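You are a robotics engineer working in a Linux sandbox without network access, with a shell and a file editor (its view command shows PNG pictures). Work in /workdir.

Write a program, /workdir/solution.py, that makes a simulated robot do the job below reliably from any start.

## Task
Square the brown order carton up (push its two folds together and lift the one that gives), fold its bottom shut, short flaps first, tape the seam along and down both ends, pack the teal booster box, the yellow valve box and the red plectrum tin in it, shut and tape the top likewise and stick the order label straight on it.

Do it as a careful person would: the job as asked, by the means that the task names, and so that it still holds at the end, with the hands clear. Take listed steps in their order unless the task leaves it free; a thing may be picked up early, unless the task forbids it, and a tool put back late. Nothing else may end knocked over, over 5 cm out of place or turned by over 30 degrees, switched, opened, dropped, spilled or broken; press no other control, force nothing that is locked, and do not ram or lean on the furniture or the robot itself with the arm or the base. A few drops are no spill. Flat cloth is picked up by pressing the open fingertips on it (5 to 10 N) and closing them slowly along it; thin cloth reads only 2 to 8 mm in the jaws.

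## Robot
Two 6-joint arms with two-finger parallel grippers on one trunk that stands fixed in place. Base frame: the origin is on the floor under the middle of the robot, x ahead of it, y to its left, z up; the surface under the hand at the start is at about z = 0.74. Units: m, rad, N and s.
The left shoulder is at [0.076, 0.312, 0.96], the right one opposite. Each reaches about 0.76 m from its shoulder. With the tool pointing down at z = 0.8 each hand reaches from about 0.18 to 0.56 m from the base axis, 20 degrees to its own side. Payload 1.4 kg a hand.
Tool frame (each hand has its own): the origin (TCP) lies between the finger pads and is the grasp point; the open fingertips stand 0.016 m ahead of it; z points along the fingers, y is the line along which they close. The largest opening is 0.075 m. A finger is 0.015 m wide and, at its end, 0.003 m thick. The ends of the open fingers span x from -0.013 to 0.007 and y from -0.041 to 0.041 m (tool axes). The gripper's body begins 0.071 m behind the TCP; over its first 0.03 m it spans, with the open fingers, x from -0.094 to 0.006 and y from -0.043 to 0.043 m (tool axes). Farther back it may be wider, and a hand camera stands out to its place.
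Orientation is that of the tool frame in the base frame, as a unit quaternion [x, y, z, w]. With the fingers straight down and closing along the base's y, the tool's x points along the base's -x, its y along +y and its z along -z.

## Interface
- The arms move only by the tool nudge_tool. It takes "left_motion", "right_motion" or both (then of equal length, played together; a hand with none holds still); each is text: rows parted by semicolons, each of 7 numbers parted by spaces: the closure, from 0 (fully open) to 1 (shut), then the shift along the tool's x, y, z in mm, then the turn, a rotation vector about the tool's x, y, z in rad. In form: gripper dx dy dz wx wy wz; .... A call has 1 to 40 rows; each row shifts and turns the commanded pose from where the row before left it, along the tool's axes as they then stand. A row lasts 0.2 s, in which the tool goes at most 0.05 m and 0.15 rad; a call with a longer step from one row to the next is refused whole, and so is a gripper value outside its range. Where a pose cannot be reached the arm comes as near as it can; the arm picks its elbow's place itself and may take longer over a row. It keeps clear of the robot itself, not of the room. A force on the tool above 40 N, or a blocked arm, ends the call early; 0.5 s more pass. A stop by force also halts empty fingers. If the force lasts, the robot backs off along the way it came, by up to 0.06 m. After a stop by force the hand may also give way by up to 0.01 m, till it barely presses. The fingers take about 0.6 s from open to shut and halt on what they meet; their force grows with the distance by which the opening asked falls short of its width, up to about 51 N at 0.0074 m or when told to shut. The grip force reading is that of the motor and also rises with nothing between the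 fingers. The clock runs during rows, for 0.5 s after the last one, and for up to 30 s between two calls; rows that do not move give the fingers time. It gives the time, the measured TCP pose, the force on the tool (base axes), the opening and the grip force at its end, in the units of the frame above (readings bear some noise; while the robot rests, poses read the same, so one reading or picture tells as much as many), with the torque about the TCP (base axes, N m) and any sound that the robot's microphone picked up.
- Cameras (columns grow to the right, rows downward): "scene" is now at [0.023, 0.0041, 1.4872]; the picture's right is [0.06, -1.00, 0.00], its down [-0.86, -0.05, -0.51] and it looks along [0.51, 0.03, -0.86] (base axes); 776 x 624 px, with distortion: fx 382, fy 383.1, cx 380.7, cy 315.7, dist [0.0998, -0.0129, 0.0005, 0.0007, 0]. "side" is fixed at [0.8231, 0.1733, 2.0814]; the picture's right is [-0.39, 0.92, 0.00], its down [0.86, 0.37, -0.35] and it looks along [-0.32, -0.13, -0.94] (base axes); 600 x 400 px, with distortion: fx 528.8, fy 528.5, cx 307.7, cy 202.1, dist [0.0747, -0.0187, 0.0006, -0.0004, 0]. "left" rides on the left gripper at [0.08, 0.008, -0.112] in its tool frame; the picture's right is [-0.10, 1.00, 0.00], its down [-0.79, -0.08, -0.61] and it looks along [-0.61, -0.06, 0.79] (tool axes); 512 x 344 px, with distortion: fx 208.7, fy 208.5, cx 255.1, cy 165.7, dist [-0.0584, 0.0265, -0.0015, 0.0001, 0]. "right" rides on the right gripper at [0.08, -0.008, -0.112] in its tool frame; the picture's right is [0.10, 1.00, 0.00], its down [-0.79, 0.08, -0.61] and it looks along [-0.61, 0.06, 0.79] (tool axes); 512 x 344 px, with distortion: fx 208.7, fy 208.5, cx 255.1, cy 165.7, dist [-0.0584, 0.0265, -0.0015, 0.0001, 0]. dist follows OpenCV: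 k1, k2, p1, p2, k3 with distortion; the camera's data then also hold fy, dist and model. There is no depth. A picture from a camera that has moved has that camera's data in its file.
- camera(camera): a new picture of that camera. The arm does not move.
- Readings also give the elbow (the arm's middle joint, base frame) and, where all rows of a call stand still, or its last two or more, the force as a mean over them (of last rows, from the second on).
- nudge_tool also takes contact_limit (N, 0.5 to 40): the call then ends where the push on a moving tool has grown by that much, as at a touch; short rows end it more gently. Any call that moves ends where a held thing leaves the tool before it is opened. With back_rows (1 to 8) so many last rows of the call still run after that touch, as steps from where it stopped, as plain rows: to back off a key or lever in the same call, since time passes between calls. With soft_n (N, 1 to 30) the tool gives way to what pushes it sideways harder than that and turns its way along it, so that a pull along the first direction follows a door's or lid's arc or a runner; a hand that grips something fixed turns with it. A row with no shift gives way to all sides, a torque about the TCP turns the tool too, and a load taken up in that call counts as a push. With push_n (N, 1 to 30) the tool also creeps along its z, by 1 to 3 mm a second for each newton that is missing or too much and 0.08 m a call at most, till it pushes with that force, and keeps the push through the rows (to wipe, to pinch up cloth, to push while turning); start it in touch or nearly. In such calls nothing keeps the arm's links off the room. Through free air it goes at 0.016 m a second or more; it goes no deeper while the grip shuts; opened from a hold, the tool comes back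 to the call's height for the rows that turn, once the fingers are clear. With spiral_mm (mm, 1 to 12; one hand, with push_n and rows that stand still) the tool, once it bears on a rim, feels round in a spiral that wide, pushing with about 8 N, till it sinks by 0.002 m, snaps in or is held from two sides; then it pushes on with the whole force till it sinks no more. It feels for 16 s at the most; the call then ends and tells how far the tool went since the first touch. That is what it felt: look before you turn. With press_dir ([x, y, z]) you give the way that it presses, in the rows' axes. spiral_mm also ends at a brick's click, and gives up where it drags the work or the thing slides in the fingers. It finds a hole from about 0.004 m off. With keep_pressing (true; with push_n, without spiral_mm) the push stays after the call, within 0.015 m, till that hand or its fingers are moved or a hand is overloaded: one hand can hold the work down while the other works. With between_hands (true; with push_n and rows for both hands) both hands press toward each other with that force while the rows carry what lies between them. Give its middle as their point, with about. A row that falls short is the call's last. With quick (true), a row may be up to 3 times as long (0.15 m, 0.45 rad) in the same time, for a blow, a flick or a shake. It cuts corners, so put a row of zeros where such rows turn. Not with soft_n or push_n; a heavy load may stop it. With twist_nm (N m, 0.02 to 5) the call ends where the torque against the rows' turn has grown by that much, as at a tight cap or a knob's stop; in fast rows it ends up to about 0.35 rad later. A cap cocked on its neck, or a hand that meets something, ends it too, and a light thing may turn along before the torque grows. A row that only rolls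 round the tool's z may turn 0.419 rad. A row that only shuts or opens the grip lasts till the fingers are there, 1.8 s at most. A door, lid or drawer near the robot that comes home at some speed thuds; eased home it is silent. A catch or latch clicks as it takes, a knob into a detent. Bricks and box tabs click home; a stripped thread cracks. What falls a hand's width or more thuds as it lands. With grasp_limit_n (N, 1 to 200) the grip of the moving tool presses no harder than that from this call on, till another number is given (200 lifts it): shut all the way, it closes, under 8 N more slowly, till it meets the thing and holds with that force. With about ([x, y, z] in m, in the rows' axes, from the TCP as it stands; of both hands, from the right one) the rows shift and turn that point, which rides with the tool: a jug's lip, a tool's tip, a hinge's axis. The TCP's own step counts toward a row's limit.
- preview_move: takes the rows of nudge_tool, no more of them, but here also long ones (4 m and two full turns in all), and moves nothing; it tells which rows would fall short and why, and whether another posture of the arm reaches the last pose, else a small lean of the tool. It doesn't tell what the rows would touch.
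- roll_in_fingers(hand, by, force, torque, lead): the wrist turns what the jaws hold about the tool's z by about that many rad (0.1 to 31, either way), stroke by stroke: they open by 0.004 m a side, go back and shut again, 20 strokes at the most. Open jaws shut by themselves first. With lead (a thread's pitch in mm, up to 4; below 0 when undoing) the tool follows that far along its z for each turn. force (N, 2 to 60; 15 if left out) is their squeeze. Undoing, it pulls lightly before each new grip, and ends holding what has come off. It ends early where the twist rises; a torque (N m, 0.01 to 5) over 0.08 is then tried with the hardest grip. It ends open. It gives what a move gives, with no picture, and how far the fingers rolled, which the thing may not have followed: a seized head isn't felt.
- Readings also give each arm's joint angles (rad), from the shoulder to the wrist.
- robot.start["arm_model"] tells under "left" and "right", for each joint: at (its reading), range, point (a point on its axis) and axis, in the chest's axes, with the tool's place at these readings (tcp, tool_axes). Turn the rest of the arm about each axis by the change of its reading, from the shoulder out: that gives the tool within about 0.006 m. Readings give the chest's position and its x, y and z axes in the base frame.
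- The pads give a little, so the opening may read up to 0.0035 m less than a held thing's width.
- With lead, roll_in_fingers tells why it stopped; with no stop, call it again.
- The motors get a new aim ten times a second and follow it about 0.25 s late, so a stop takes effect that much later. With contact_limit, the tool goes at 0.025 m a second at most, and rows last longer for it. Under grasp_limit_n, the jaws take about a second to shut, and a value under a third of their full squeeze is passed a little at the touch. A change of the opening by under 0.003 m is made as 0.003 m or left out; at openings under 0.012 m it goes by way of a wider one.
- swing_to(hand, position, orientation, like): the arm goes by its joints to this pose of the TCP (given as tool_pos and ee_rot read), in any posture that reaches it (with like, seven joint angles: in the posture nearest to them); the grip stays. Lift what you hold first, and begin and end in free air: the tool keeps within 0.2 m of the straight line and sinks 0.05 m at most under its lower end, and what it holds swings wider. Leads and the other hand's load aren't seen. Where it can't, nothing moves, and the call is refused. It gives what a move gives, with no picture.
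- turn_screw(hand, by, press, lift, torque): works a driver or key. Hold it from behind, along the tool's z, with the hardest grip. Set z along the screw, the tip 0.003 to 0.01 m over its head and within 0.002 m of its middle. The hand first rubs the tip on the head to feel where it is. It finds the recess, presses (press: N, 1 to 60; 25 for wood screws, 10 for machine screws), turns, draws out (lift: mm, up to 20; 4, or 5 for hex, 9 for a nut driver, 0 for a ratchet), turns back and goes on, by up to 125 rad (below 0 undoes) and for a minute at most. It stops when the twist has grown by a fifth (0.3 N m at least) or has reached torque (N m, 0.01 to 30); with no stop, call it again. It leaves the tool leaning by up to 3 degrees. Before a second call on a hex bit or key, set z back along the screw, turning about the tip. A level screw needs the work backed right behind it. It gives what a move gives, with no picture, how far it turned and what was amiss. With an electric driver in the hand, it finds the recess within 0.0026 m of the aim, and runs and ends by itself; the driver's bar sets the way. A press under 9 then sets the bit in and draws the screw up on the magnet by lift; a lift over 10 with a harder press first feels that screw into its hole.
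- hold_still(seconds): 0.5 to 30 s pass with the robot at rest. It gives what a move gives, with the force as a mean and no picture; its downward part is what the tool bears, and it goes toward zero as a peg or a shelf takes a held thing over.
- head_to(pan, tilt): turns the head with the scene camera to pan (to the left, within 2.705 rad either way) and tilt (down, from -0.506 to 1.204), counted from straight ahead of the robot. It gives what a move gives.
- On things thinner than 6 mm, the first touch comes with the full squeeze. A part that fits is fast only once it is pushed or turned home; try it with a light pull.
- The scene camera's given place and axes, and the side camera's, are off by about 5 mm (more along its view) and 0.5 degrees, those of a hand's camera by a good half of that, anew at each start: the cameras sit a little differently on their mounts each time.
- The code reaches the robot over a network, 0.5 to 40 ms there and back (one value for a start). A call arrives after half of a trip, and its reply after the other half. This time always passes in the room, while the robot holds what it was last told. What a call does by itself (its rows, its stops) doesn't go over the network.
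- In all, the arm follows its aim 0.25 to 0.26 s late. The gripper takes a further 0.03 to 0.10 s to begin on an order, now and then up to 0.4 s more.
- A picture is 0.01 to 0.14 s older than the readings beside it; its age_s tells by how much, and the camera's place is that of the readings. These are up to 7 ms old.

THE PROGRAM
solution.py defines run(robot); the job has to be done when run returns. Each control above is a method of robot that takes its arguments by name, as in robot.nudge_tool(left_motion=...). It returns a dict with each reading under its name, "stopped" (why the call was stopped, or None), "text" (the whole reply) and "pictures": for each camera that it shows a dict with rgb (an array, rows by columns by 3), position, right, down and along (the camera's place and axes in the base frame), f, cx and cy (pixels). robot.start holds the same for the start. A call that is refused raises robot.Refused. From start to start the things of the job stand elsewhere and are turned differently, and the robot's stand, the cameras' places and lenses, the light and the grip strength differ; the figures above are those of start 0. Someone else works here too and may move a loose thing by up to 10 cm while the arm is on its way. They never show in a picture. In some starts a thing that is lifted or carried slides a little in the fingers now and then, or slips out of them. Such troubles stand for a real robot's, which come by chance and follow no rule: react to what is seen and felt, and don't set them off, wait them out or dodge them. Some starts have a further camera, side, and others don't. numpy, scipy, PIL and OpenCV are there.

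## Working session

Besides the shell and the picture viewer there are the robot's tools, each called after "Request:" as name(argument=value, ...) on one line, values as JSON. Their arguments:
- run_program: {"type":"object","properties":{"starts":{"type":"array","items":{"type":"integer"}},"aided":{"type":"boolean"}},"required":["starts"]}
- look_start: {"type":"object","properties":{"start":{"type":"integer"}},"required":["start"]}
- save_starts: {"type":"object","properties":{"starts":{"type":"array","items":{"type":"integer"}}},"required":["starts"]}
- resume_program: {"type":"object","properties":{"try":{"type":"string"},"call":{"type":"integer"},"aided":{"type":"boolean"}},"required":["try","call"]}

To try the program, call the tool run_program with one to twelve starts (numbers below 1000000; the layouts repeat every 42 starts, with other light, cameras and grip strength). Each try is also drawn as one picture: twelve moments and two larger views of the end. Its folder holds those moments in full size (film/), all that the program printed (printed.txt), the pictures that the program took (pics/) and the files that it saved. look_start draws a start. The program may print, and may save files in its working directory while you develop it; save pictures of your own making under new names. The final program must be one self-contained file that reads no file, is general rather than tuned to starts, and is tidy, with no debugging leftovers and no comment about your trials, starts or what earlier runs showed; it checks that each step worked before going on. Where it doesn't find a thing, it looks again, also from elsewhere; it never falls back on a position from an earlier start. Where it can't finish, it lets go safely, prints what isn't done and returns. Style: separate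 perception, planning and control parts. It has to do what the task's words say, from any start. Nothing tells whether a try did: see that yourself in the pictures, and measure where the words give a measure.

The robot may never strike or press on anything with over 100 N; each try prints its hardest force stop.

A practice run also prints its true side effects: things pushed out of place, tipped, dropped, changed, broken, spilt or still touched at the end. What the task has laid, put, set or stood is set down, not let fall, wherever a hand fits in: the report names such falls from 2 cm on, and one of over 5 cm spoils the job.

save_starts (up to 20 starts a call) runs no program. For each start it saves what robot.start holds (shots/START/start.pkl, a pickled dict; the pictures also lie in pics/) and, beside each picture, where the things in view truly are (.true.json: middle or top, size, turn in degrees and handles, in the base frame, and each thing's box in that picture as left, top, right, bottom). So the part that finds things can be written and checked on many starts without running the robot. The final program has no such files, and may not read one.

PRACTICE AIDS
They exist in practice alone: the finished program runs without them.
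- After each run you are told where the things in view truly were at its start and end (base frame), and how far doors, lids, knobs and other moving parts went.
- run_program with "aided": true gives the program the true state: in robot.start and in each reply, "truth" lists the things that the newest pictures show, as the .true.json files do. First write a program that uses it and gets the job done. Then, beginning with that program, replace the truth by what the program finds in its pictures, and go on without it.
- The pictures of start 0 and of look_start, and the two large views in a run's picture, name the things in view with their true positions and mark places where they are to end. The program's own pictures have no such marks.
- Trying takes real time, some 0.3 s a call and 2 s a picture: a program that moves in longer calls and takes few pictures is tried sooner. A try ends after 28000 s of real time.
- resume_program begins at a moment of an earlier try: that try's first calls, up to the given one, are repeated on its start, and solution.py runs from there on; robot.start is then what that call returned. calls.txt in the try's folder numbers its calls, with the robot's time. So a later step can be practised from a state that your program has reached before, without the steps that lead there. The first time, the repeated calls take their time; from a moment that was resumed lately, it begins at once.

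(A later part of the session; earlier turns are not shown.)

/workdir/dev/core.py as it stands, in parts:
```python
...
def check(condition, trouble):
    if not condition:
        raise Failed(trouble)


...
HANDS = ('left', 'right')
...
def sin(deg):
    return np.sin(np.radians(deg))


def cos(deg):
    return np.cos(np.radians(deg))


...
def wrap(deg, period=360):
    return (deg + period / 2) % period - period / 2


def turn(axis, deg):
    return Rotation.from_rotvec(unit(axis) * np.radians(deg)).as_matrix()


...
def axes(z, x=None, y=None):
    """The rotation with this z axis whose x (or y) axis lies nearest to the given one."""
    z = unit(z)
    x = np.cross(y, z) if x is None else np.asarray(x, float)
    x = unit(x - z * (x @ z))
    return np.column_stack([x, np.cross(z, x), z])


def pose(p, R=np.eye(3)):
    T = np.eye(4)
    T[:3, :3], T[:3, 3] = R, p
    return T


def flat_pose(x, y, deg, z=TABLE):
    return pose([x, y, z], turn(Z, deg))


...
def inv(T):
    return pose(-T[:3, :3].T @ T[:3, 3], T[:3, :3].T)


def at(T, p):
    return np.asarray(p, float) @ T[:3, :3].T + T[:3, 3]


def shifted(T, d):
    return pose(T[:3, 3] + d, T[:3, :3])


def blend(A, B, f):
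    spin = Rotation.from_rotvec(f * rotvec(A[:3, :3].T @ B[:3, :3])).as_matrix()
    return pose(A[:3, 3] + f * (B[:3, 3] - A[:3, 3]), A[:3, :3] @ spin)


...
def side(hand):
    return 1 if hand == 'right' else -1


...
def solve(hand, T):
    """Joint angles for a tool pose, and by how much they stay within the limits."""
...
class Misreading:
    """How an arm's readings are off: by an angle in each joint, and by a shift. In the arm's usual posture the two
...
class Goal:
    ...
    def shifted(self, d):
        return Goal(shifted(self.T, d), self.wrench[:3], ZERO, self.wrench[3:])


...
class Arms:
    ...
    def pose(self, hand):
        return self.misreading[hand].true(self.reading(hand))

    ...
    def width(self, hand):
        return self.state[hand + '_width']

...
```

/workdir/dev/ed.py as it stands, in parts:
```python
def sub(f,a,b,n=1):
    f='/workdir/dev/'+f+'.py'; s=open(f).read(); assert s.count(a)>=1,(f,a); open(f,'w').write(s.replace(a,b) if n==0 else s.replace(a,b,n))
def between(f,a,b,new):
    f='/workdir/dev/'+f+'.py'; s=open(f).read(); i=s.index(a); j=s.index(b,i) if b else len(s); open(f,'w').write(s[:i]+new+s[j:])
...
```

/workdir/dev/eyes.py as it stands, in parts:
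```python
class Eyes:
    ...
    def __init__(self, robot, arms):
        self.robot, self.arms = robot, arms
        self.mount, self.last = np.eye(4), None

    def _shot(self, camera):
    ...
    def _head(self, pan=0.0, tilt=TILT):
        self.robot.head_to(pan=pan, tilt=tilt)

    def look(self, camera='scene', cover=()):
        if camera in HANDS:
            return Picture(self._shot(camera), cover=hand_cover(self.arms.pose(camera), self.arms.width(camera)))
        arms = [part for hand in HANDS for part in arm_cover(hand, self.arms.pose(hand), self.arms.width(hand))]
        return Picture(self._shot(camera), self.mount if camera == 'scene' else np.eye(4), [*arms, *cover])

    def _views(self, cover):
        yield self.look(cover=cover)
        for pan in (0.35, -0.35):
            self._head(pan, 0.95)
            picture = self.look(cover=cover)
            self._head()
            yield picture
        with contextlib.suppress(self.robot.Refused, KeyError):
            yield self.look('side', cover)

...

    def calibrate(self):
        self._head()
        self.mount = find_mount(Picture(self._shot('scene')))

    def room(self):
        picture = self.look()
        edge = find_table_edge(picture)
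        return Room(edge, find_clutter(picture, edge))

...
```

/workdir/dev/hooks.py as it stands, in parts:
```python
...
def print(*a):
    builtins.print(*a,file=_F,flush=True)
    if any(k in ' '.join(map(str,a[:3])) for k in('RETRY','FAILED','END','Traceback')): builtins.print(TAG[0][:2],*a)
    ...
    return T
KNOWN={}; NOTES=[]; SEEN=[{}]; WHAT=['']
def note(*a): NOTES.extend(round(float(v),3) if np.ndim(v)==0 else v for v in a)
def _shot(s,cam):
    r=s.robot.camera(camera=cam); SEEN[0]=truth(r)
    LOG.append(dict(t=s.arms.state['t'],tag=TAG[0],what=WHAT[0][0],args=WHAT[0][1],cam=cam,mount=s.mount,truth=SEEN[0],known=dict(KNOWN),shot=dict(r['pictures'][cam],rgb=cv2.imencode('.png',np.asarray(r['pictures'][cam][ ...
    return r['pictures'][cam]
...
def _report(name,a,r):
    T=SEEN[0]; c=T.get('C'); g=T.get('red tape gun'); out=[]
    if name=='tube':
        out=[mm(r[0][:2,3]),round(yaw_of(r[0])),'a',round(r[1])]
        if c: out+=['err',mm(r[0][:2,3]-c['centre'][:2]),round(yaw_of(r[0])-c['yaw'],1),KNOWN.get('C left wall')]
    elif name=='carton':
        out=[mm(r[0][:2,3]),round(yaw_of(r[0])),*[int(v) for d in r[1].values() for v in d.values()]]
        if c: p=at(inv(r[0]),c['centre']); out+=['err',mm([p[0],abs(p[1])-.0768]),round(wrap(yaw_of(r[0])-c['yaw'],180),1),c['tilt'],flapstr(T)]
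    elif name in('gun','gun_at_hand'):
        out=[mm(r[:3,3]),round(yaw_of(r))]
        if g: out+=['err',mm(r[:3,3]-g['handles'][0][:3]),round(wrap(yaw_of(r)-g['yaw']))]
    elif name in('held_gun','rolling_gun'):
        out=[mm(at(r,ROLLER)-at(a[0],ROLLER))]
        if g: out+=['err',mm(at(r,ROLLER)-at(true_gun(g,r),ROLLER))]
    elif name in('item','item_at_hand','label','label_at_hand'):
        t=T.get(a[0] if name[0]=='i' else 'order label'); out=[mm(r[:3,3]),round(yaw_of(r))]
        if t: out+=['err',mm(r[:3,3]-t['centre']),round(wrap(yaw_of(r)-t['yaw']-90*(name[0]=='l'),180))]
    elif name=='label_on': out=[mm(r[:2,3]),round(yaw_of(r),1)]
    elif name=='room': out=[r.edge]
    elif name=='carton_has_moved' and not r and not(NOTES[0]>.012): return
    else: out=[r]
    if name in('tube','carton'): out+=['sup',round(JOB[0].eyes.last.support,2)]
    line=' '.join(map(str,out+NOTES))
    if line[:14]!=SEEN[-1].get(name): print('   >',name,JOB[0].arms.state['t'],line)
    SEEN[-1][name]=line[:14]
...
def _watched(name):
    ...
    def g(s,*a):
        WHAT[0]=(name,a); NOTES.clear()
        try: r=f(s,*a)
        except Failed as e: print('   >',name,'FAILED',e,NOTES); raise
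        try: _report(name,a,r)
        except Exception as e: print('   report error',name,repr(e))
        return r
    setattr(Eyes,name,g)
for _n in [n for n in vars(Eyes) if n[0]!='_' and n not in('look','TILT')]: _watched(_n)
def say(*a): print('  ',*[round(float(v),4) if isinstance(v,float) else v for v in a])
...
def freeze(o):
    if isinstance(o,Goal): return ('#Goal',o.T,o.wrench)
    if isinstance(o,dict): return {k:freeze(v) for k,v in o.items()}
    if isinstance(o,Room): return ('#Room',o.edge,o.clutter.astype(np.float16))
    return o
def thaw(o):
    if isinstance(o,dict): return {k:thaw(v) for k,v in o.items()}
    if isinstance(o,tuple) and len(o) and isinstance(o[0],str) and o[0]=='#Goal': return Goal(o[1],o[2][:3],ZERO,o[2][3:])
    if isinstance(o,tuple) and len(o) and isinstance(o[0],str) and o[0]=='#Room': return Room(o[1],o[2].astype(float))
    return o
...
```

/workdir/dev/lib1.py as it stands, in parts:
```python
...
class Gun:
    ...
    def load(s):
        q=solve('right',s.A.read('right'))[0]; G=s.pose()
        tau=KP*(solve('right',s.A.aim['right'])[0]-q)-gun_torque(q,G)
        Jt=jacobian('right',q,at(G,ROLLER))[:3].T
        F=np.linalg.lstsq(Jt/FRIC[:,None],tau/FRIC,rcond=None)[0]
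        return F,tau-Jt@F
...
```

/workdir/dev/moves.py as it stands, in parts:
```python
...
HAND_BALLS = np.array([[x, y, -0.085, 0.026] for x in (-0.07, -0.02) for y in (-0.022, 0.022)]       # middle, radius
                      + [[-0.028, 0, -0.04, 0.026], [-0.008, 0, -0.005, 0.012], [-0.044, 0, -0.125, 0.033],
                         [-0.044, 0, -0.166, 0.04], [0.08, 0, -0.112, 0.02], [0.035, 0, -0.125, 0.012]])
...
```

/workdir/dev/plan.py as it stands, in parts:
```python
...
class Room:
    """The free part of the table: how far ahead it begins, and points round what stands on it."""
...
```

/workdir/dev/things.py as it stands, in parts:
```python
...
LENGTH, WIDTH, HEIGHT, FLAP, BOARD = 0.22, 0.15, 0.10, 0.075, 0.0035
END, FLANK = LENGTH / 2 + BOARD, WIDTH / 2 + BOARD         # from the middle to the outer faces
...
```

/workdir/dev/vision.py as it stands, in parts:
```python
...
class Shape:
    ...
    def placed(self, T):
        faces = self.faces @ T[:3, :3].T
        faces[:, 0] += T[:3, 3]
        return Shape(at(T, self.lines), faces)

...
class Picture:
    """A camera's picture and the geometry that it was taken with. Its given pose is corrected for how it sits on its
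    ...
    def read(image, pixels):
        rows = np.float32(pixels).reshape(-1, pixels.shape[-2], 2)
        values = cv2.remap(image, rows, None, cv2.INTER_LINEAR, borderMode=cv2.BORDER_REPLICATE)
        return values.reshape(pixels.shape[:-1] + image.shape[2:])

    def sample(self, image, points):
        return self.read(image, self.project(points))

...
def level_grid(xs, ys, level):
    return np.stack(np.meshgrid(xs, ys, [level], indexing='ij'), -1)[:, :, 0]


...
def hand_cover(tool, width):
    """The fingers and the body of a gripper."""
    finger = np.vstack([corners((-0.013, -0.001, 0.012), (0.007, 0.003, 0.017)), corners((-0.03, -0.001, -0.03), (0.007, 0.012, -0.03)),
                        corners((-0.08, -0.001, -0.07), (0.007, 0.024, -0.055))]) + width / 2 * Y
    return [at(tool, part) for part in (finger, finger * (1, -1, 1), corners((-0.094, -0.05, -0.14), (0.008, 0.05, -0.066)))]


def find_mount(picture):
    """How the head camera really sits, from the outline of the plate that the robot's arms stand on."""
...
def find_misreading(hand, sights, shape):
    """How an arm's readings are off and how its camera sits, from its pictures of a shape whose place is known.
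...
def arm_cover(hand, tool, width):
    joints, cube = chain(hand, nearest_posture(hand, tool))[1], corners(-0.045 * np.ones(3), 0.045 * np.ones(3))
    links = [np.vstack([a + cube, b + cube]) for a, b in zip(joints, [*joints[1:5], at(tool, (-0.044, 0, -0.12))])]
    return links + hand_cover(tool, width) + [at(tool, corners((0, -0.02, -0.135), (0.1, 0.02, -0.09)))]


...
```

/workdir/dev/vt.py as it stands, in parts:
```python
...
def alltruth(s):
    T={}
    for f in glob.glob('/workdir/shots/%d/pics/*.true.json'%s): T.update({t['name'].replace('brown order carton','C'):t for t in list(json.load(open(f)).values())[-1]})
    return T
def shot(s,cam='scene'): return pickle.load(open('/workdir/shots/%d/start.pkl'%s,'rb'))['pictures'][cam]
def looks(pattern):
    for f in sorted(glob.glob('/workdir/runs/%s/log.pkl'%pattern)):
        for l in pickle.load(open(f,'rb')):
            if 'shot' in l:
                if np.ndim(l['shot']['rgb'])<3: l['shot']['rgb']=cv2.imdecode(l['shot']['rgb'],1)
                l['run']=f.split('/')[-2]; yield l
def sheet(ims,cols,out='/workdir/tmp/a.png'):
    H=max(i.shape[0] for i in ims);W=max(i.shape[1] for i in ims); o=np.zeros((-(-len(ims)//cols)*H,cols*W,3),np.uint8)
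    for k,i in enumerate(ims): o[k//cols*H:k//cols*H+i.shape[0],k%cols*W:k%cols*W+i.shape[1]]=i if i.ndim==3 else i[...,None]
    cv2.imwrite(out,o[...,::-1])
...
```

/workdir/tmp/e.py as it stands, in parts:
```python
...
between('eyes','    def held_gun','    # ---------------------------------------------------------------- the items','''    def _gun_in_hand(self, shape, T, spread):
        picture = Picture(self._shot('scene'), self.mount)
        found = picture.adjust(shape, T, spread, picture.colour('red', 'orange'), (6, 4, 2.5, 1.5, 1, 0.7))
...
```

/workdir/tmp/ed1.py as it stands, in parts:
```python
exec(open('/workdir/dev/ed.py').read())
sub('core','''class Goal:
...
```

View /workdir/tmp/a.png

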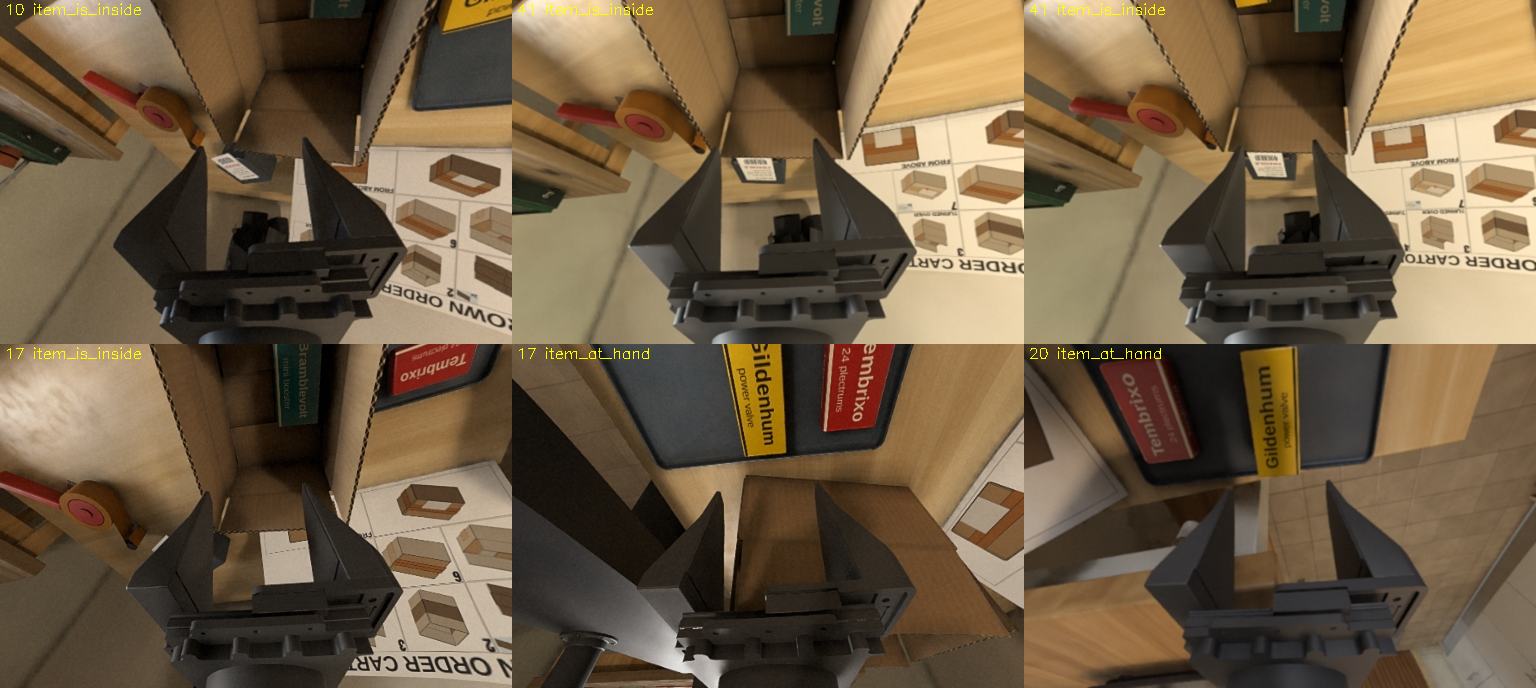

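```bash
cd /workdir; cat > tmp/v2.py <<'E'
exec(open('/workdir/dev/vt.py').read())
def tool(s,h): return pose(s[h+'_tool_pos'],Rotation.from_quat(s[h+'_ee_rot']).as_matrix())
for s,a,b in ((20,632,670),(17,630,643)):
    for l in pickle.load(open('/workdir/runs/080_start%d/log.pkl'%s,'rb')):
        if 'goal' in l and a<l['t']<b:
            S=l['state']; T=tool(S,'left'); print(s,l['t'],T[:3,3],T[:3,2].round(2),T[:3,0].round(2),'goal',l['goal']['left'][0][:3,3],np.round(S['left_joint angles'],2),S['left_wrist_force'],S['left_width'],bool(S['stopped']))
E
python3 tmp/v2.py; grep -n "^[0-9]* *6[34][0-9]\." runs/080_start20/calls.txt | cut -c1-200 | tail -12; ls runs/080_start20/ runs/080_start20/film
```

```text
20 643.2 [0.456 0.344 0.876] [ 0.01  0.01 -1.  ] [-0.11 -0.99 -0.01] goal [0.453 0.34  0.878] [-0.21  0.58  0.    1.49  1.06  1.58  1.25] [-7.3, -1.0, -1.0] 0.0666 False
20 644.5 [0.453 0.343 0.843] [-0.01  0.   -1.  ] [-0.1  -0.99 -0.  ] goal [0.453 0.343 0.843] [-0.21  0.62  0.    1.56  0.96  1.58  1.26] [1.0, 0.4, 1.7] 0.0666 True
20 645.9 [0.452 0.343 0.843] [-0.01  0.   -1.  ] [-0.1  -0.99 -0.  ] goal [0.453 0.343 0.843] [-0.21  0.62  0.    1.56  0.97  1.58  1.26] [-1.6, -0.5, -0.9] 0.0748 False
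20 648.5 [0.453 0.343 1.027] [ 0.17  0.02 -0.99] [-0.11 -0.99 -0.04] goal [0.452 0.343 1.028] [-0.22  0.4   0.    1.16  1.41  1.56  1.24] [0.6, -1.7, -2.2] 0.0748 False
20 649.2 [0.451 0.343 1.027] [ 0.16  0.02 -0.99] [-0.11 -0.99 -0.04] goal [0.452 0.343 1.028] [-0.22  0.4   0.    1.16  1.42  1.56  1.24] [-1.1, -0.4, -3.2] 0.0748 False
20 652.8 [0.228 0.443 1.023] [ 0.26  0.23 -0.94] [-0.72 -0.6  -0.35] goal [0.229 0.441 1.02 ] [-0.7  -0.34  0.    1.94  1.19  1.58  0.  ] [2.6, 2.0, 3.2] 0.0748 False
20 666.2 [0.43  0.358 0.879] [ 0.01  0.01 -1.  ] [-0.13 -0.99 -0.01] goal [0.427 0.356 0.878] [-0.26  0.49  0.    1.61  1.03  1.58  1.18] [-6.5, -0.6, 0.1] 0.0677 False
20 667.6 [0.428 0.356 0.85 ] [-0.    0.01 -1.  ] [-0.12 -0.99 -0.01] goal [0.427 0.356 0.838] [-0.26  0.53  0.    1.68  0.93  1.58  1.19] [0.9, 0.3, 9.2] 0.0673 False
20 669.8 [0.436 0.355 0.845] [ 0.06 -0.02 -1.  ] [-0.17 -0.99  0.01] goal [0.436 0.355 0.845] [-0.26  0.53  0.    1.7   0.86  1.54  1.14] [-1.7, -1.2, 3.7] 0.0677 True
17 638.2 [0.326 0.276 0.877] [ 0.  0. -1.] [0.07 1.   0.  ] goal [0.324 0.277 0.878] [ 0.26  0.08  0.    2.16  0.9   1.57 -1.39] [-0.9, 1.8, 2.9] 0.0669 False
17 640.4 [0.329 0.264 0.858] [ 0.02 -0.07 -1.  ] [ 0.12  0.99 -0.06] goal [0.324 0.277 0.838] [ 0.26  0.1   0.    2.22  0.79  1.51 -1.43] [-7.5, 2.9, 21.5] 0.0681 False
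17 642.1 [0.337 0.239 0.845] [ 0.02 -0.14 -0.99] [ 0.17  0.98 -0.13] goal [0.337 0.239 0.845] [ 0.3   0.14  0.    2.22  0.72  1.44 -1.44] [-1.2, 0.4, 4.9] 0.0693 True
562:562 637.7 s camera
563:563 639.7 s preview_move
564:564 643.2 s nudge_tool
565:565 643.3 s preview_move
566:566 644.5 s nudge_tool
567:567 644.6 s preview_move
568:568 645.9 s nudge_tool
569:569 645.9 s preview_move
570:570 648.5 s nudge_tool
571:571 648.5 s preview_move
572:572 649.2 s nudge_tool
573:573 649.3 s preview_move
runs/080_start20/:
calls.txt
detail.txt
film
film.png
log.pkl
pics
printed.txt
solution.py

runs/080_start20/film:
00_0s.png
01_353s.png
02_451s.png
03_483s.png
04_492s.png
05_540s.png
06_569s.png
07_581s.png
08_593s.png
09_634s.png
10_661s.png
11_702s.png
```

```bash
cd /workdir; python3 - <<'E'
exec(open('/workdir/dev/vt.py').read())
ims=[]
for f in ['runs/080_start20/film/10_661s.png',sorted(glob.glob('runs/080_start17/film/*'))[-2]]:
    im=np.array(Image.open(f).convert('RGB')); print(f,im.shape); ims.append(im)
for s,t in((20,629.4),(17,622.2)):
    ims.append([l for l in looks('080_start%d'%s) if l['what']=='item' and abs(l['t']-t)<.3][0]['shot']['rgb'])
sheet(ims,2)
E
```

```text
runs/080_start20/film/10_661s.png (400, 640, 3)
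runs/080_start17/film/10_662s.png (400, 640, 3)
```

View /workdir/tmp/a.png

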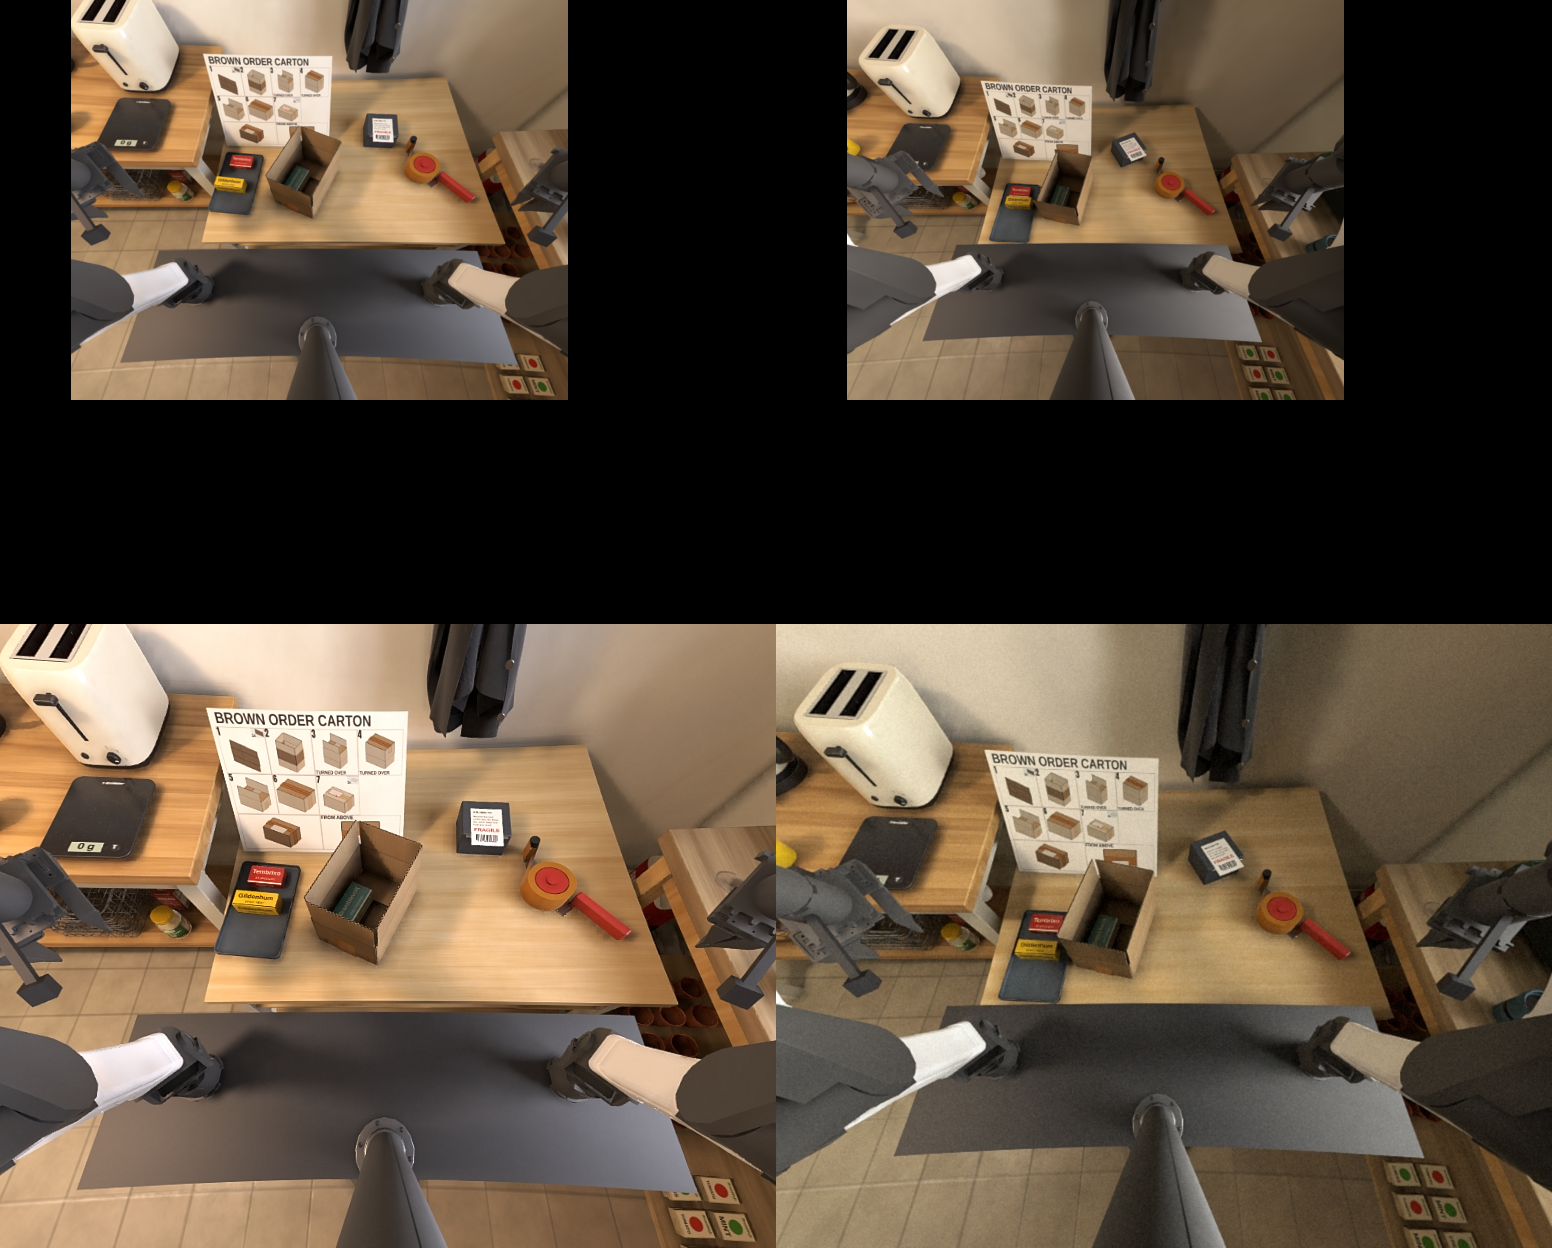

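```bash
cd /workdir; python3 - <<'E'
exec(open('/workdir/dev/vt.py').read())
T=alltruth(20); print({k:(v['centre'],v.get('size'),v.get('yaw'),v.get('foot_top_z')) for k,v in T.items() if not k.startswith('C ')})
for s in range(42):
    T=alltruth(s); o=[]
    for k in ('teal booster box','yellow valve box','red plectrum tin'):
        t=T.get(k); o.append('%4d %4d %4d'%(t['centre'][0]*1000,t['centre'][1]*1000,wrap(t['yaw'],180)) if t else '   -')
    print('%2d'%s,' | '.join(o),end='\n' if s%2 else '      ')
E
```

```text
{'C': ([0.361, 0.001, 0.742], [0.22, 0.101, 0.004], -89.0, [0.74, 0.743]), 'teal booster box': ([0.365, 0.31, 0.765], [0.105, 0.055, 0.042], -96.0, [0.744, 0.786]), 'yellow valve box': ([0.448, 0.302, 0.764], [0.1, 0.04, 0.04], -96.0, [0.744, 0.784]), 'red plectrum tin': ([0.53, 0.294, 0.755], [0.085, 0.052, 0.022], -96.0, [0.744, 0.766]), 'order label': ([0.636, -0.255, 0.815], [0.076, 0.114, 0.0], -94.0, [0.814, 0.816]), 'kitchen scale tare button': ([0.494, 0.545, 0.899], None, None, None), 'kitchen scale': ([0.58, 0.6, 0.889], [0.17, 0.22, 0.018], -90.0, [0.88, 0.898])}
 0  525  277  -84 |  443  269  -84 |  361  261  -84       1  578  142   70 |  500  171   70 |  423  200   70
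 2  451  294   81 |  369  307   81 |  288  320   81       3  318  260  -21 |  348  337  -21 |  378  413  -21
 4  583  112   76 |  503  132   76 |  424  153   76       5  560  342  -85 |  477  335  -85 |  395  328  -85
 6  353  250  -90 |  436  250  -90 |  518  250  -90       7  353  250  -90 |  436  250  -90 |  518  250  -90
 8  403  350  -90 |  486  350  -90 |  568  350  -90       9  419  323   71 |  498  297   71 |  576  270   71
10  568  137  -88 |  485  134  -88 |  403  131  -88      11  303  250  -90 |  386  250  -90 |  468  250  -90
12  403  350  -90 |  486  350  -90 |  568  350  -90      13  549  253   77 |  468  272   77 |  388  291   77
14  388  261  -89 |  471  263  -89 |  553  265  -89      15  370  268   80 |  452  254   80 |  533  240   80
16  617  253   75 |  537  274   75 |  458  295   75      17  244  318   86 |  327  313   86 |  409  308   86
18  590  218  -80 |  508  204  -80 |  427  190  -80      19  494  273  -76 |  413  254  -76 |  333  234  -76
20  365  310   84 |  448  302   84 |  530  294   84      21  486  321  -85 |  403  314  -85 |  321  307  -85
22  482  261   69 |  405  291   69 |  329  321   69      23  504  287  -77 |  423  268  -77 |  343  249  -77
24  353  281   58 |  424  237   58 |  494  194   58      25  301  253   89 |  384  251   89 |  466  249   89
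26  329  279  -69 |  407  308  -69 |  484  337  -69      27  394  257   67 |  471  225   67 |  547  193   67
28  412  205    0 |  412  288    0 |  412  370    0      29  353  300  -90 |  436  300  -90 |  518  300  -90
30  406  272   89 |  489  270   89 |  571  268   89      31  416  326   88 |  499  324   88 |  581  322   88
32  403  350  -90 |  486  350  -90 |  568  350  -90      33  346  263   89 |  429  262   89 |  511  261   89
34  511  318  -65 |  436  283  -65 |  362  248  -65      35  348  322  -83 |  430  332  -83 |  511  342  -83
36  403  300  -90 |  486  300  -90 |  568  300  -90      37  403  300  -90 |  486  300  -90 |  568  300  -90
38  403  350  -90 |  486  350  -90 |  568  350  -90      39  449  248   67 |  373  280   67 |  298  313   67
40  384  265   85 |  467  258   85 |  549  251   85      41  470  311  -60 |  542  351  -60 |  613  392  -60
```

```bash
cd /workdir; python3 - <<'E'
exec(open('/workdir/dev/vt.py').read())
ims=[]
for s in (20,17,41,8,31,5,3,28,12,1,10,35):
    P=Picture(shot(s)); xs=np.arange(.85,.15,-.003); ys=np.arange(.75,.0,-.003)
    im=P.sample(P.rgb,level_grid(xs,ys,.88)).astype(np.uint8).copy()
    for y in (.3,.4,.5,.6): cv2.line(im,(int((.75-y)/.003),0),(int((.75-y)/.003),233),(0,255,0),1)
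    for x in (.3,.5,.7): cv2.line(im,(0,int((.85-x)/.003)),(250,int((.85-x)/.003)),(0,255,255),1)
    t=alltruth(s)['yellow valve box']['centre']; cv2.circle(im,(int((.75-t[1])/.003),int((.85-t[0])/.003)),4,(255,0,255),-1)
    cv2.putText(im,str(s),(4,14),0,.5,(255,0,0),2); ims.append(im)
sheet(ims,6)
E
```

```text
(no output)
```

View /workdir/tmp/a.png

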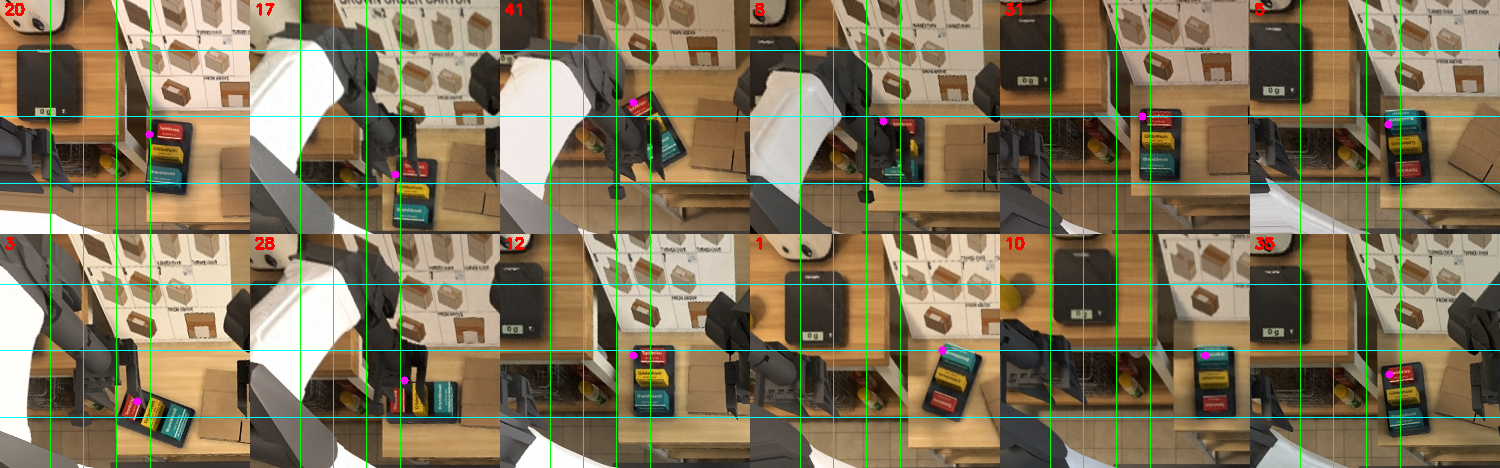

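```bash
cd /workdir; cat dev/ed.py; cat > tmp/ed2.py <<'E'
exec(open('/workdir/dev/ed.py').read())
# ---- calibration
sub('eyes','''        self.mount, self.last = np.eye(4), None
''','''        self.mounts, self.last = dict.fromkeys(('scene', 'side', *HANDS), np.eye(4)), None
''')
between('eyes',"    def look(self, camera='scene', cover=()):","    def _views(",'''    def look(self, camera='scene', cover=()):
        arms, shot = self.arms, self._shot(camera)
        if camera in HANDS:
            tool = arms.pose(camera)
            return Picture(shot, self.mounts[camera], hand_cover(tool, arms.width(camera)), tool @ inv(arms.reading(camera)))
        return Picture(shot, self.mounts[camera], [*cover, *(part for h in HANDS for part in arm_cover(h, arms.pose(h), arms.width(h)))])

''')
between('eyes',"    def calibrate(self):","    def room(",'''    def calibrate_head(self):
        self._head()
        self.mounts['scene'] = find_mount(Picture(self._shot('scene')))

    def sight(self, hand):
        """A hand camera's picture with the pose that it is read to have."""
        reading = self.arms.reading(hand)
        return Picture(self._shot(hand), cover=hand_cover(reading, self.arms.width(hand))), reading

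    def misreading(self, hand, sights):
        """From that hand's sights of the carton as it was last found."""
        numbers, mount, support = find_misreading(hand, sights, self.last.shape.placed(self.last.pose))
        note(support, numbers[:6].round(1), (numbers[6:] * 1000).round(), (mount[:3, 3] * 1000).round())
        check(support > 0.55, 'the pictures of the %s hand do not agree' % hand)
        self.mounts[hand] = mount
        return Misreading(hand, numbers)

''')
sub('eyes',"Picture(self._shot('scene'), self.mount)","Picture(self._shot('scene'), self.mounts['scene'])")
sub('hooks',"mount=s.mount,","mount=s.mounts[cam],misread={h:(m.angles,m.shift) for h,m in s.arms.misreading.items()},")
sub('hooks',"    if isinstance(o,Room): return","    if isinstance(o,Misreading): return ('#Mis',o.__dict__)\n    if isinstance(o,Room): return")
sub('hooks',"('#Room',o.edge,o.clutter.astype(np.float16))","('#Room',o.edge,o.clutter.astype(np.float16),o.fence)")
sub('hooks',"return Room(o[1],o[2].astype(float))","return Room(o[1],o[2].astype(float),o[3])\n    if isinstance(o,tuple) and len(o) and isinstance(o[0],str) and o[0]=='#Mis': m=Misreading('left'); m.__dict__.update(o[1]); return m")
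sub('hooks',"not in('look','TILT')","not in('look','TILT','sight')")
sub('hooks',"    elif name=='room': out=[r.edge]","    elif name=='room': out=[r.edge,r.fence]\n    elif name=='misreading': out=[a[0]]")
sub('hooks',"WHAT[0]=(name,a);","WHAT[0]=(name,a if name!='misreading' else ());")
sub('hooks',"KNOWN={}; NOTES=[]; SEEN=[{}]; WHAT=['']","KNOWN={}; NOTES=[]; SEEN=[{}]; WHAT=[('',())]")
E
python3 tmp/ed2.py
```

```text
def sub(f,a,b,n=1):
    f='/workdir/dev/'+f+'.py'; s=open(f).read(); assert s.count(a)>=1,(f,a); open(f,'w').write(s.replace(a,b) if n==0 else s.replace(a,b,n))
def between(f,a,b,new):
    f='/workdir/dev/'+f+'.py'; s=open(f).read(); i=s.index(a); j=s.index(b,i) if b else len(s); open(f,'w').write(s[:i]+new+s[j:])
def add(f,new): open('/workdir/dev/'+f+'.py','a').write(new)
```

```bash
cd /workdir; cat > tmp/su.py <<'E'
exec(open('/workdir/dev/vt.py').read()+''.join(open('/workdir/dev/%s.py'%f).read() for f in('plan','moves')))
def su(tube,end,done,lift,hand,psi,off):
    floor = blend(tube, end, done)
    R = floor[:3, :3] @ turn(X, -90 * done)
    middle = floor[:3, 3] + (np.abs(R[2]) @ (END, HEIGHT / 2 + FLAP, FLANK) + lift) * Z
    bent = turn(X, 15 * done - 25); s=side(hand)
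    grip = pose((off*s, -HEIGHT / 2, FLANK - BOARD / 2) - 0.052 * bent[:, 1], bent @ axes(cos(psi) * Y - s*sin(psi) * X, y=-s*Z))
    return pose(middle, R) @ grip
def body(T):
    b=at(T,HAND_BALLS[:,:3]); return (np.hypot(np.maximum(b[:,0]-.165,0),np.maximum(b[:,2]-.86,0))-HAND_BALLS[:,3]).min()
def ev(tube,end,*o):
    b=shifted(su(tube,end,0,0,*o),-.012*Z); W=[shifted(b,.06*Z-.06*tube[:3,1]),shifted(b,-.05*tube[:3,1]),b]+[su(tube,end,d,.015,*o) for d in np.linspace(0,1,6)]+[su(tube,end,1,.055,*o)]
    return [solve(o[0],T)[1] for T in W],[body(T) for T in W]
if __name__=='__main__':
  for x,y in ((.36,.0),(.37,.06),(.40,0),(.41,-.115),(.43,-.06),(.47,.0),(.45,.09),(.38,-.1)):
    tube=flat_pose(x,y,-90); end=flat_pose(.42,min(0,max(y,-.06)),-95)
    print(x,y)
    for h in HANDS:
        print('  ',h[0],' | '.join(' '.join('%3d/%3d'%(min(m)*100,min(b)*1000) for m,b in [ev(tube,end,h,psi,off) for off in(-.04,0,.04)]) for psi in (45,58,70,80)))
E
python3 tmp/su.py; for s in 0 10 17 41; do awk '/^2:/,/^3:/' runs/080_start$s/detail.txt | cut -c1-150; done
```

```text
0.36 0.0
   l -52/ 30 -46/ 30 -41/ 30 | -24/ 25 -21/ 25 -20/ 25 |  -2/ 19 -16/ 19 -39/ 19 | -25/ 14 -44/ 14 -76/ 14
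   r -33/ 30 -23/ 30 -15/ 30 |   0/ 25   4/ 25 -10/ 25 |  -2/ 19 -16/ 19 -39/ 19 | -25/ 14 -44/ 14 -76/ 14
0.37 0.06
   l -52/ 30 -46/ 30 -41/ 30 | -24/ 25 -21/ 25 -26/ 25 | -22/ 19 -53/ 19 -110/ 19 | -51/ 17 -87/ 17 -156/ 17
   r -33/ 30 -23/ 30 -15/ 30 |   0/ 25   9/ 25  12/ 25 |  13/ 19   3/ 19  -7/ 19 |  -4/ 17 -16/ 17 -31/ 17
0.4 0
   l -52/ 31 -46/ 31 -41/ 31 | -24/ 30 -21/ 30 -20/ 30 |   2/ 31  -8/ 31 -20/ 31 | -16/ 34 -28/ 34 -43/ 34
   r -33/ 31 -23/ 31 -15/ 31 |   0/ 30   8/ 30  -5/ 30 |   2/ 31  -8/ 31 -20/ 31 | -16/ 34 -28/ 34 -43/ 34
0.41 -0.115
   l -70/ 34 -60/ 34 -52/ 34 | -37/ 34 -30/ 34 -26/ 34 |  -2/ 38   2/ 38   4/ 38 |  15/ 35   5/ 35  -4/ 35
   r -21/ 34 -17/ 34 -21/ 34 | -14/ 34 -23/ 34 -26/ 34 | -25/ 38 -28/ 38 -22/ 38 | -46/ 35 -41/ 35  -6/ 35
0.43 -0.06
   l -70/ 44 -60/ 44 -52/ 44 | -37/ 44 -30/ 44 -26/ 44 |  -2/ 43   2/ 43   2/ 43 |   4/ 42  -4/ 42 -13/ 42
   r -21/ 44 -15/ 44 -21/ 44 |   7/ 44  -4/ 44 -14/ 44 |  -5/ 43 -12/ 43 -13/ 43 | -23/ 42 -30/ 42 -28/ 42
0.47 0.0
   l -52/ 60 -46/ 60 -41/ 60 | -24/ 61 -21/ 61 -20/ 61 |   8/ 64   7/ 64   3/ 64 |   0/ 68  -5/ 68 -10/ 68
   r -33/ 60 -23/ 60 -15/ 60 |   0/ 61   9/ 61  12/ 61 |  14/ 64   8/ 64   3/ 64 |   0/ 68  -5/ 68 -10/ 68
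0.45 0.09
   l -52/ 51 -46/ 51 -41/ 51 | -24/ 51 -21/ 51 -20/ 51 |  -3/ 52  -3/ 52  -7/ 52 | -19/ 54 -18/ 54   0/ 54
   r -33/ 51 -23/ 51 -15/ 51 |   0/ 51   9/ 51  14/ 51 |  28/ 52  20/ 52  12/ 52 |  14/ 54   6/ 54  -2/ 54
0.38 -0.1
   l -70/ 30 -60/ 30 -52/ 30 | -37/ 25 -30/ 25 -26/ 25 |  -2/ 21   2/ 21   4/ 21 |   7/ 22  -2/ 22 -14/ 22
   r -21/ 30 -16/ 30 -21/ 30 | -15/ 25 -26/ 25 -36/ 25 | -42/ 21 -70/ 21 -26/ 21 | -72/ 22 -109/ 22 -40/ 22
2:standing the carton on end 96.9 real 271
   > carton_stands 96.9 False
   > tube 96.9 [422 -25] -89 a 91 err [-1  2] -0.1 135.0 sup 0.88
   width 0.0337
   > carton 135.7 [430  21] -113 0 0 3 0 err [-1  1] 0.3 90 lw=90 sup 0.88
3:folding the short flaps of the bottom 135.7 real 356
2:standing the carton on end 184.0 real 470
   > carton_stands 184.0 False
   > tube 184.0 [ 440 -139] -84 a 91 err [-1  2] -0.5 135.0 sup 0.77
  ! reach right -0.161 [ 0.14  -0.317  3.215 -0.917  0.598 -1.538] t 205.5
   width 0.0323
   > carton 223.5 [452 -79] -116 0 0 3 0 err [0 1] -0.5 90  sup 0.86
3:folding the short flaps of the bottom 223.5 real 576
2:standing the carton on end 96.0 real 264
   > carton_stands 96.0 False
   > carton_has_moved 114.5 False 0.106 40.227 -10.446 0.248 26.031 0.737
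   width 0.0333
   > carton 132.8 [431  21] -113 0 0 3 0 err [0 2] -0.4 90  sup 0.89
3:folding the short flaps of the bottom 132.8 real 342
2:standing the carton on end 94.0 real 260
   > carton_stands 94.0 False
   > carton_has_moved 113.2 False 0.191 23.767 -5.313 0.294 35.642 0.822
   width 0.0025
   > carton 131.4 [463 -35] -105 3 0 3 0 err [-2  3] 0.0 90  sup 0.87
3:folding the short flaps of the bottom 131.4 real 347
```

```bash
cd /workdir; for s in 1 4 3 11; do echo == $s; grep -E "spot|shift" runs/080_start$s/detail.txt | cut -c1-120;  grep "> tube" runs/080_start$s/detail.txt | head -3 | cut -c1-60; awk '/^2:/,/^3:/' runs/080_start$s/detail.txt | cut -c1-170 | head -12; done
```

```text
== 1
   spot [ 0.43 -0.05] -36.0 crosswise [ 0.4  -0.05] -95.0
   shift 0.03
   > tube 3.3 [419 -77] -69 a 2 err [0 0] 0.5 None sup 0.69
   > tube 3.3 [419 -77] -68 a 2 err [0 0] 0.5 None sup 0.69
   > tube 39.3 [416 -64] -88 a 2 err [ 0 -1] -0.0 2.0 sup 0.
2:standing the carton on end 100.7 real 289
   > carton_stands 100.7 False
  ! reach right -0.028 [ 0.55  -1.208  3.082 -0.036  1.012 -1.338] t 100.7
   > carton_has_moved 122.2 False 0.121 29.774 -12.435 0.283 42.469 0.812
  ! reach right -0.251 [ 0.506 -0.341  3.305 -1.119  0.969 -1.353] t 122.2
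  ! reach right -0.039 [ 0.348 -0.023  3.093 -1.188  0.819 -1.411] t 126.1
   width 0.0027
   > carton 142.1 [412 -46] -95 0 0 0 0 err [-3  2] -0.5 90 lw=88 sup 0.84
3:folding the short flaps of the bottom 142.1 real 388
== 4
   spot [ 0.43 -0.09] -36.0 crosswise [ 0.4  -0.09] -95.0
   > tube 3.7 [ 436 -125] -111 a 2 err [-1  0] -0.2 None sup
   > tube 41.1 [ 428 -110] -100 a 2 err [ 0 -1] 0.2 2.0 sup 
   > tube 63.4 [ 430 -107] -97 a 2 err [0 0] 0.3 2.0 sup 0.8
2:standing the carton on end 211.2 real 533
   > carton_stands 211.2 False
   > tube 211.2 [ 426 -116] -97 a 91 err [-1  2] -0.2 135.0 sup 0.89
  ! reach right -0.012 [ 0.952 -0.849  3.066 -0.421  1.592 -1.189] t 211.2
   > carton_has_moved 231.2 False 0.163 30.36 -22.339 0.147 47.203 0.868
  ! reach right -0.174 [ 0.884 -0.     3.228 -1.431  1.527 -1.204] t 231.2
  ! reach right -0.017 [ 0.581  0.066  3.071 -1.326  1.232 -1.275] t 233.8
   width 0.0027
   > carton 249.8 [416 -79] -93 0 0 -3 0 err [-1  2] -0.4 90 bb=-8 sup 0.83
3:folding the short flaps of the bottom 249.8 real 620
== 3
   spot [0.41 0.04] -27.0 crosswise [0.38 0.04] -95.0
   shift 0.04
   > tube 4.3 [384  59] -97 a 3 err [-1  1] -0.0 None sup 0.
   > tube 75.6 [374  -1] -95 a 93 err [-1 -1] -0.3 92.1 sup 
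   > tube 75.6 [374  -2] -95 a 93 err [-1 -2] -0.3 92.1 sup 
2:standing the carton on end 75.6 real 221
   > carton_stands 75.6 False
   > tube 75.6 [374  -2] -95 a 93 err [-1 -2] -0.3 92.1 sup 0.89
  PV 94.8 right hand would fall short: row 5 (row 5: the arm would meet the robot's body; short by 0.005 m and 0.0 rad; another posture of t
   width 0.0
   RETRY 99.3 the hand missed the flap
   > tube 109.3 [374  -1] -95 a 93 err [-1 -1] -0.2 92.1 sup 0.88
  PV 123.8 right hand would fall short: row 5 (row 5: the arm would meet the robot's body; short by 0.005 m and 0.0 rad; another posture of t
   width 0.0
   RETRY 128.3 the hand missed the flap
  PV 153.4 right hand would fall short: row 5 (row 5: the arm would meet the robot's body; short by 0.005 m and 0.0 rad; another posture of t
   width 0.0
== 11
   spot [ 0.415 -0.02 ] -34.5 crosswise [ 0.39 -0.02] -95.0
   shift 0.02
   > tube 4.0 [331 -44] -95 a 2 err [0 1] 0.5 None sup 0.78
   > tube 38.3 [369   9] -101 a 2 err [-1  1] 0.4 2.0 sup 0.
   > tube 93.2 [359 -27] -100 a 92 err [-1  0] -0.1 135.0 su
2:standing the carton on end 93.2 real 239
   > carton_stands 93.2 False
   > tube 93.2 [359 -28] -100 a 93 err [-1 -1] 0.0 135.0 sup 0.83
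   > carton_has_moved 112.7 False 0.052 0.959 5.864 0.448 40.09 0.797
  PV 112.7 right hand would fall short: row 5 (row 5: the arm would meet the robot's body; short by 0.006 m and 0.0 rad; another posture of t
   width 0.0
   RETRY 117.2 the hand missed the flap
   > tube 126.2 [359 -27] -100 a 92 err [-1  0] -0.0 92.1 sup 0.84
  PV 141.3 right hand would fall short: row 5 (row 5: the arm would meet the robot's body; short by 0.006 m and 0.0 rad; another posture of t
   width 0.0
   RETRY 145.8 the hand missed the flap
   > tube 154.9 [359 -28] -100 a 92 err [-1 -1] -0.1 92.1 sup 0.85
```

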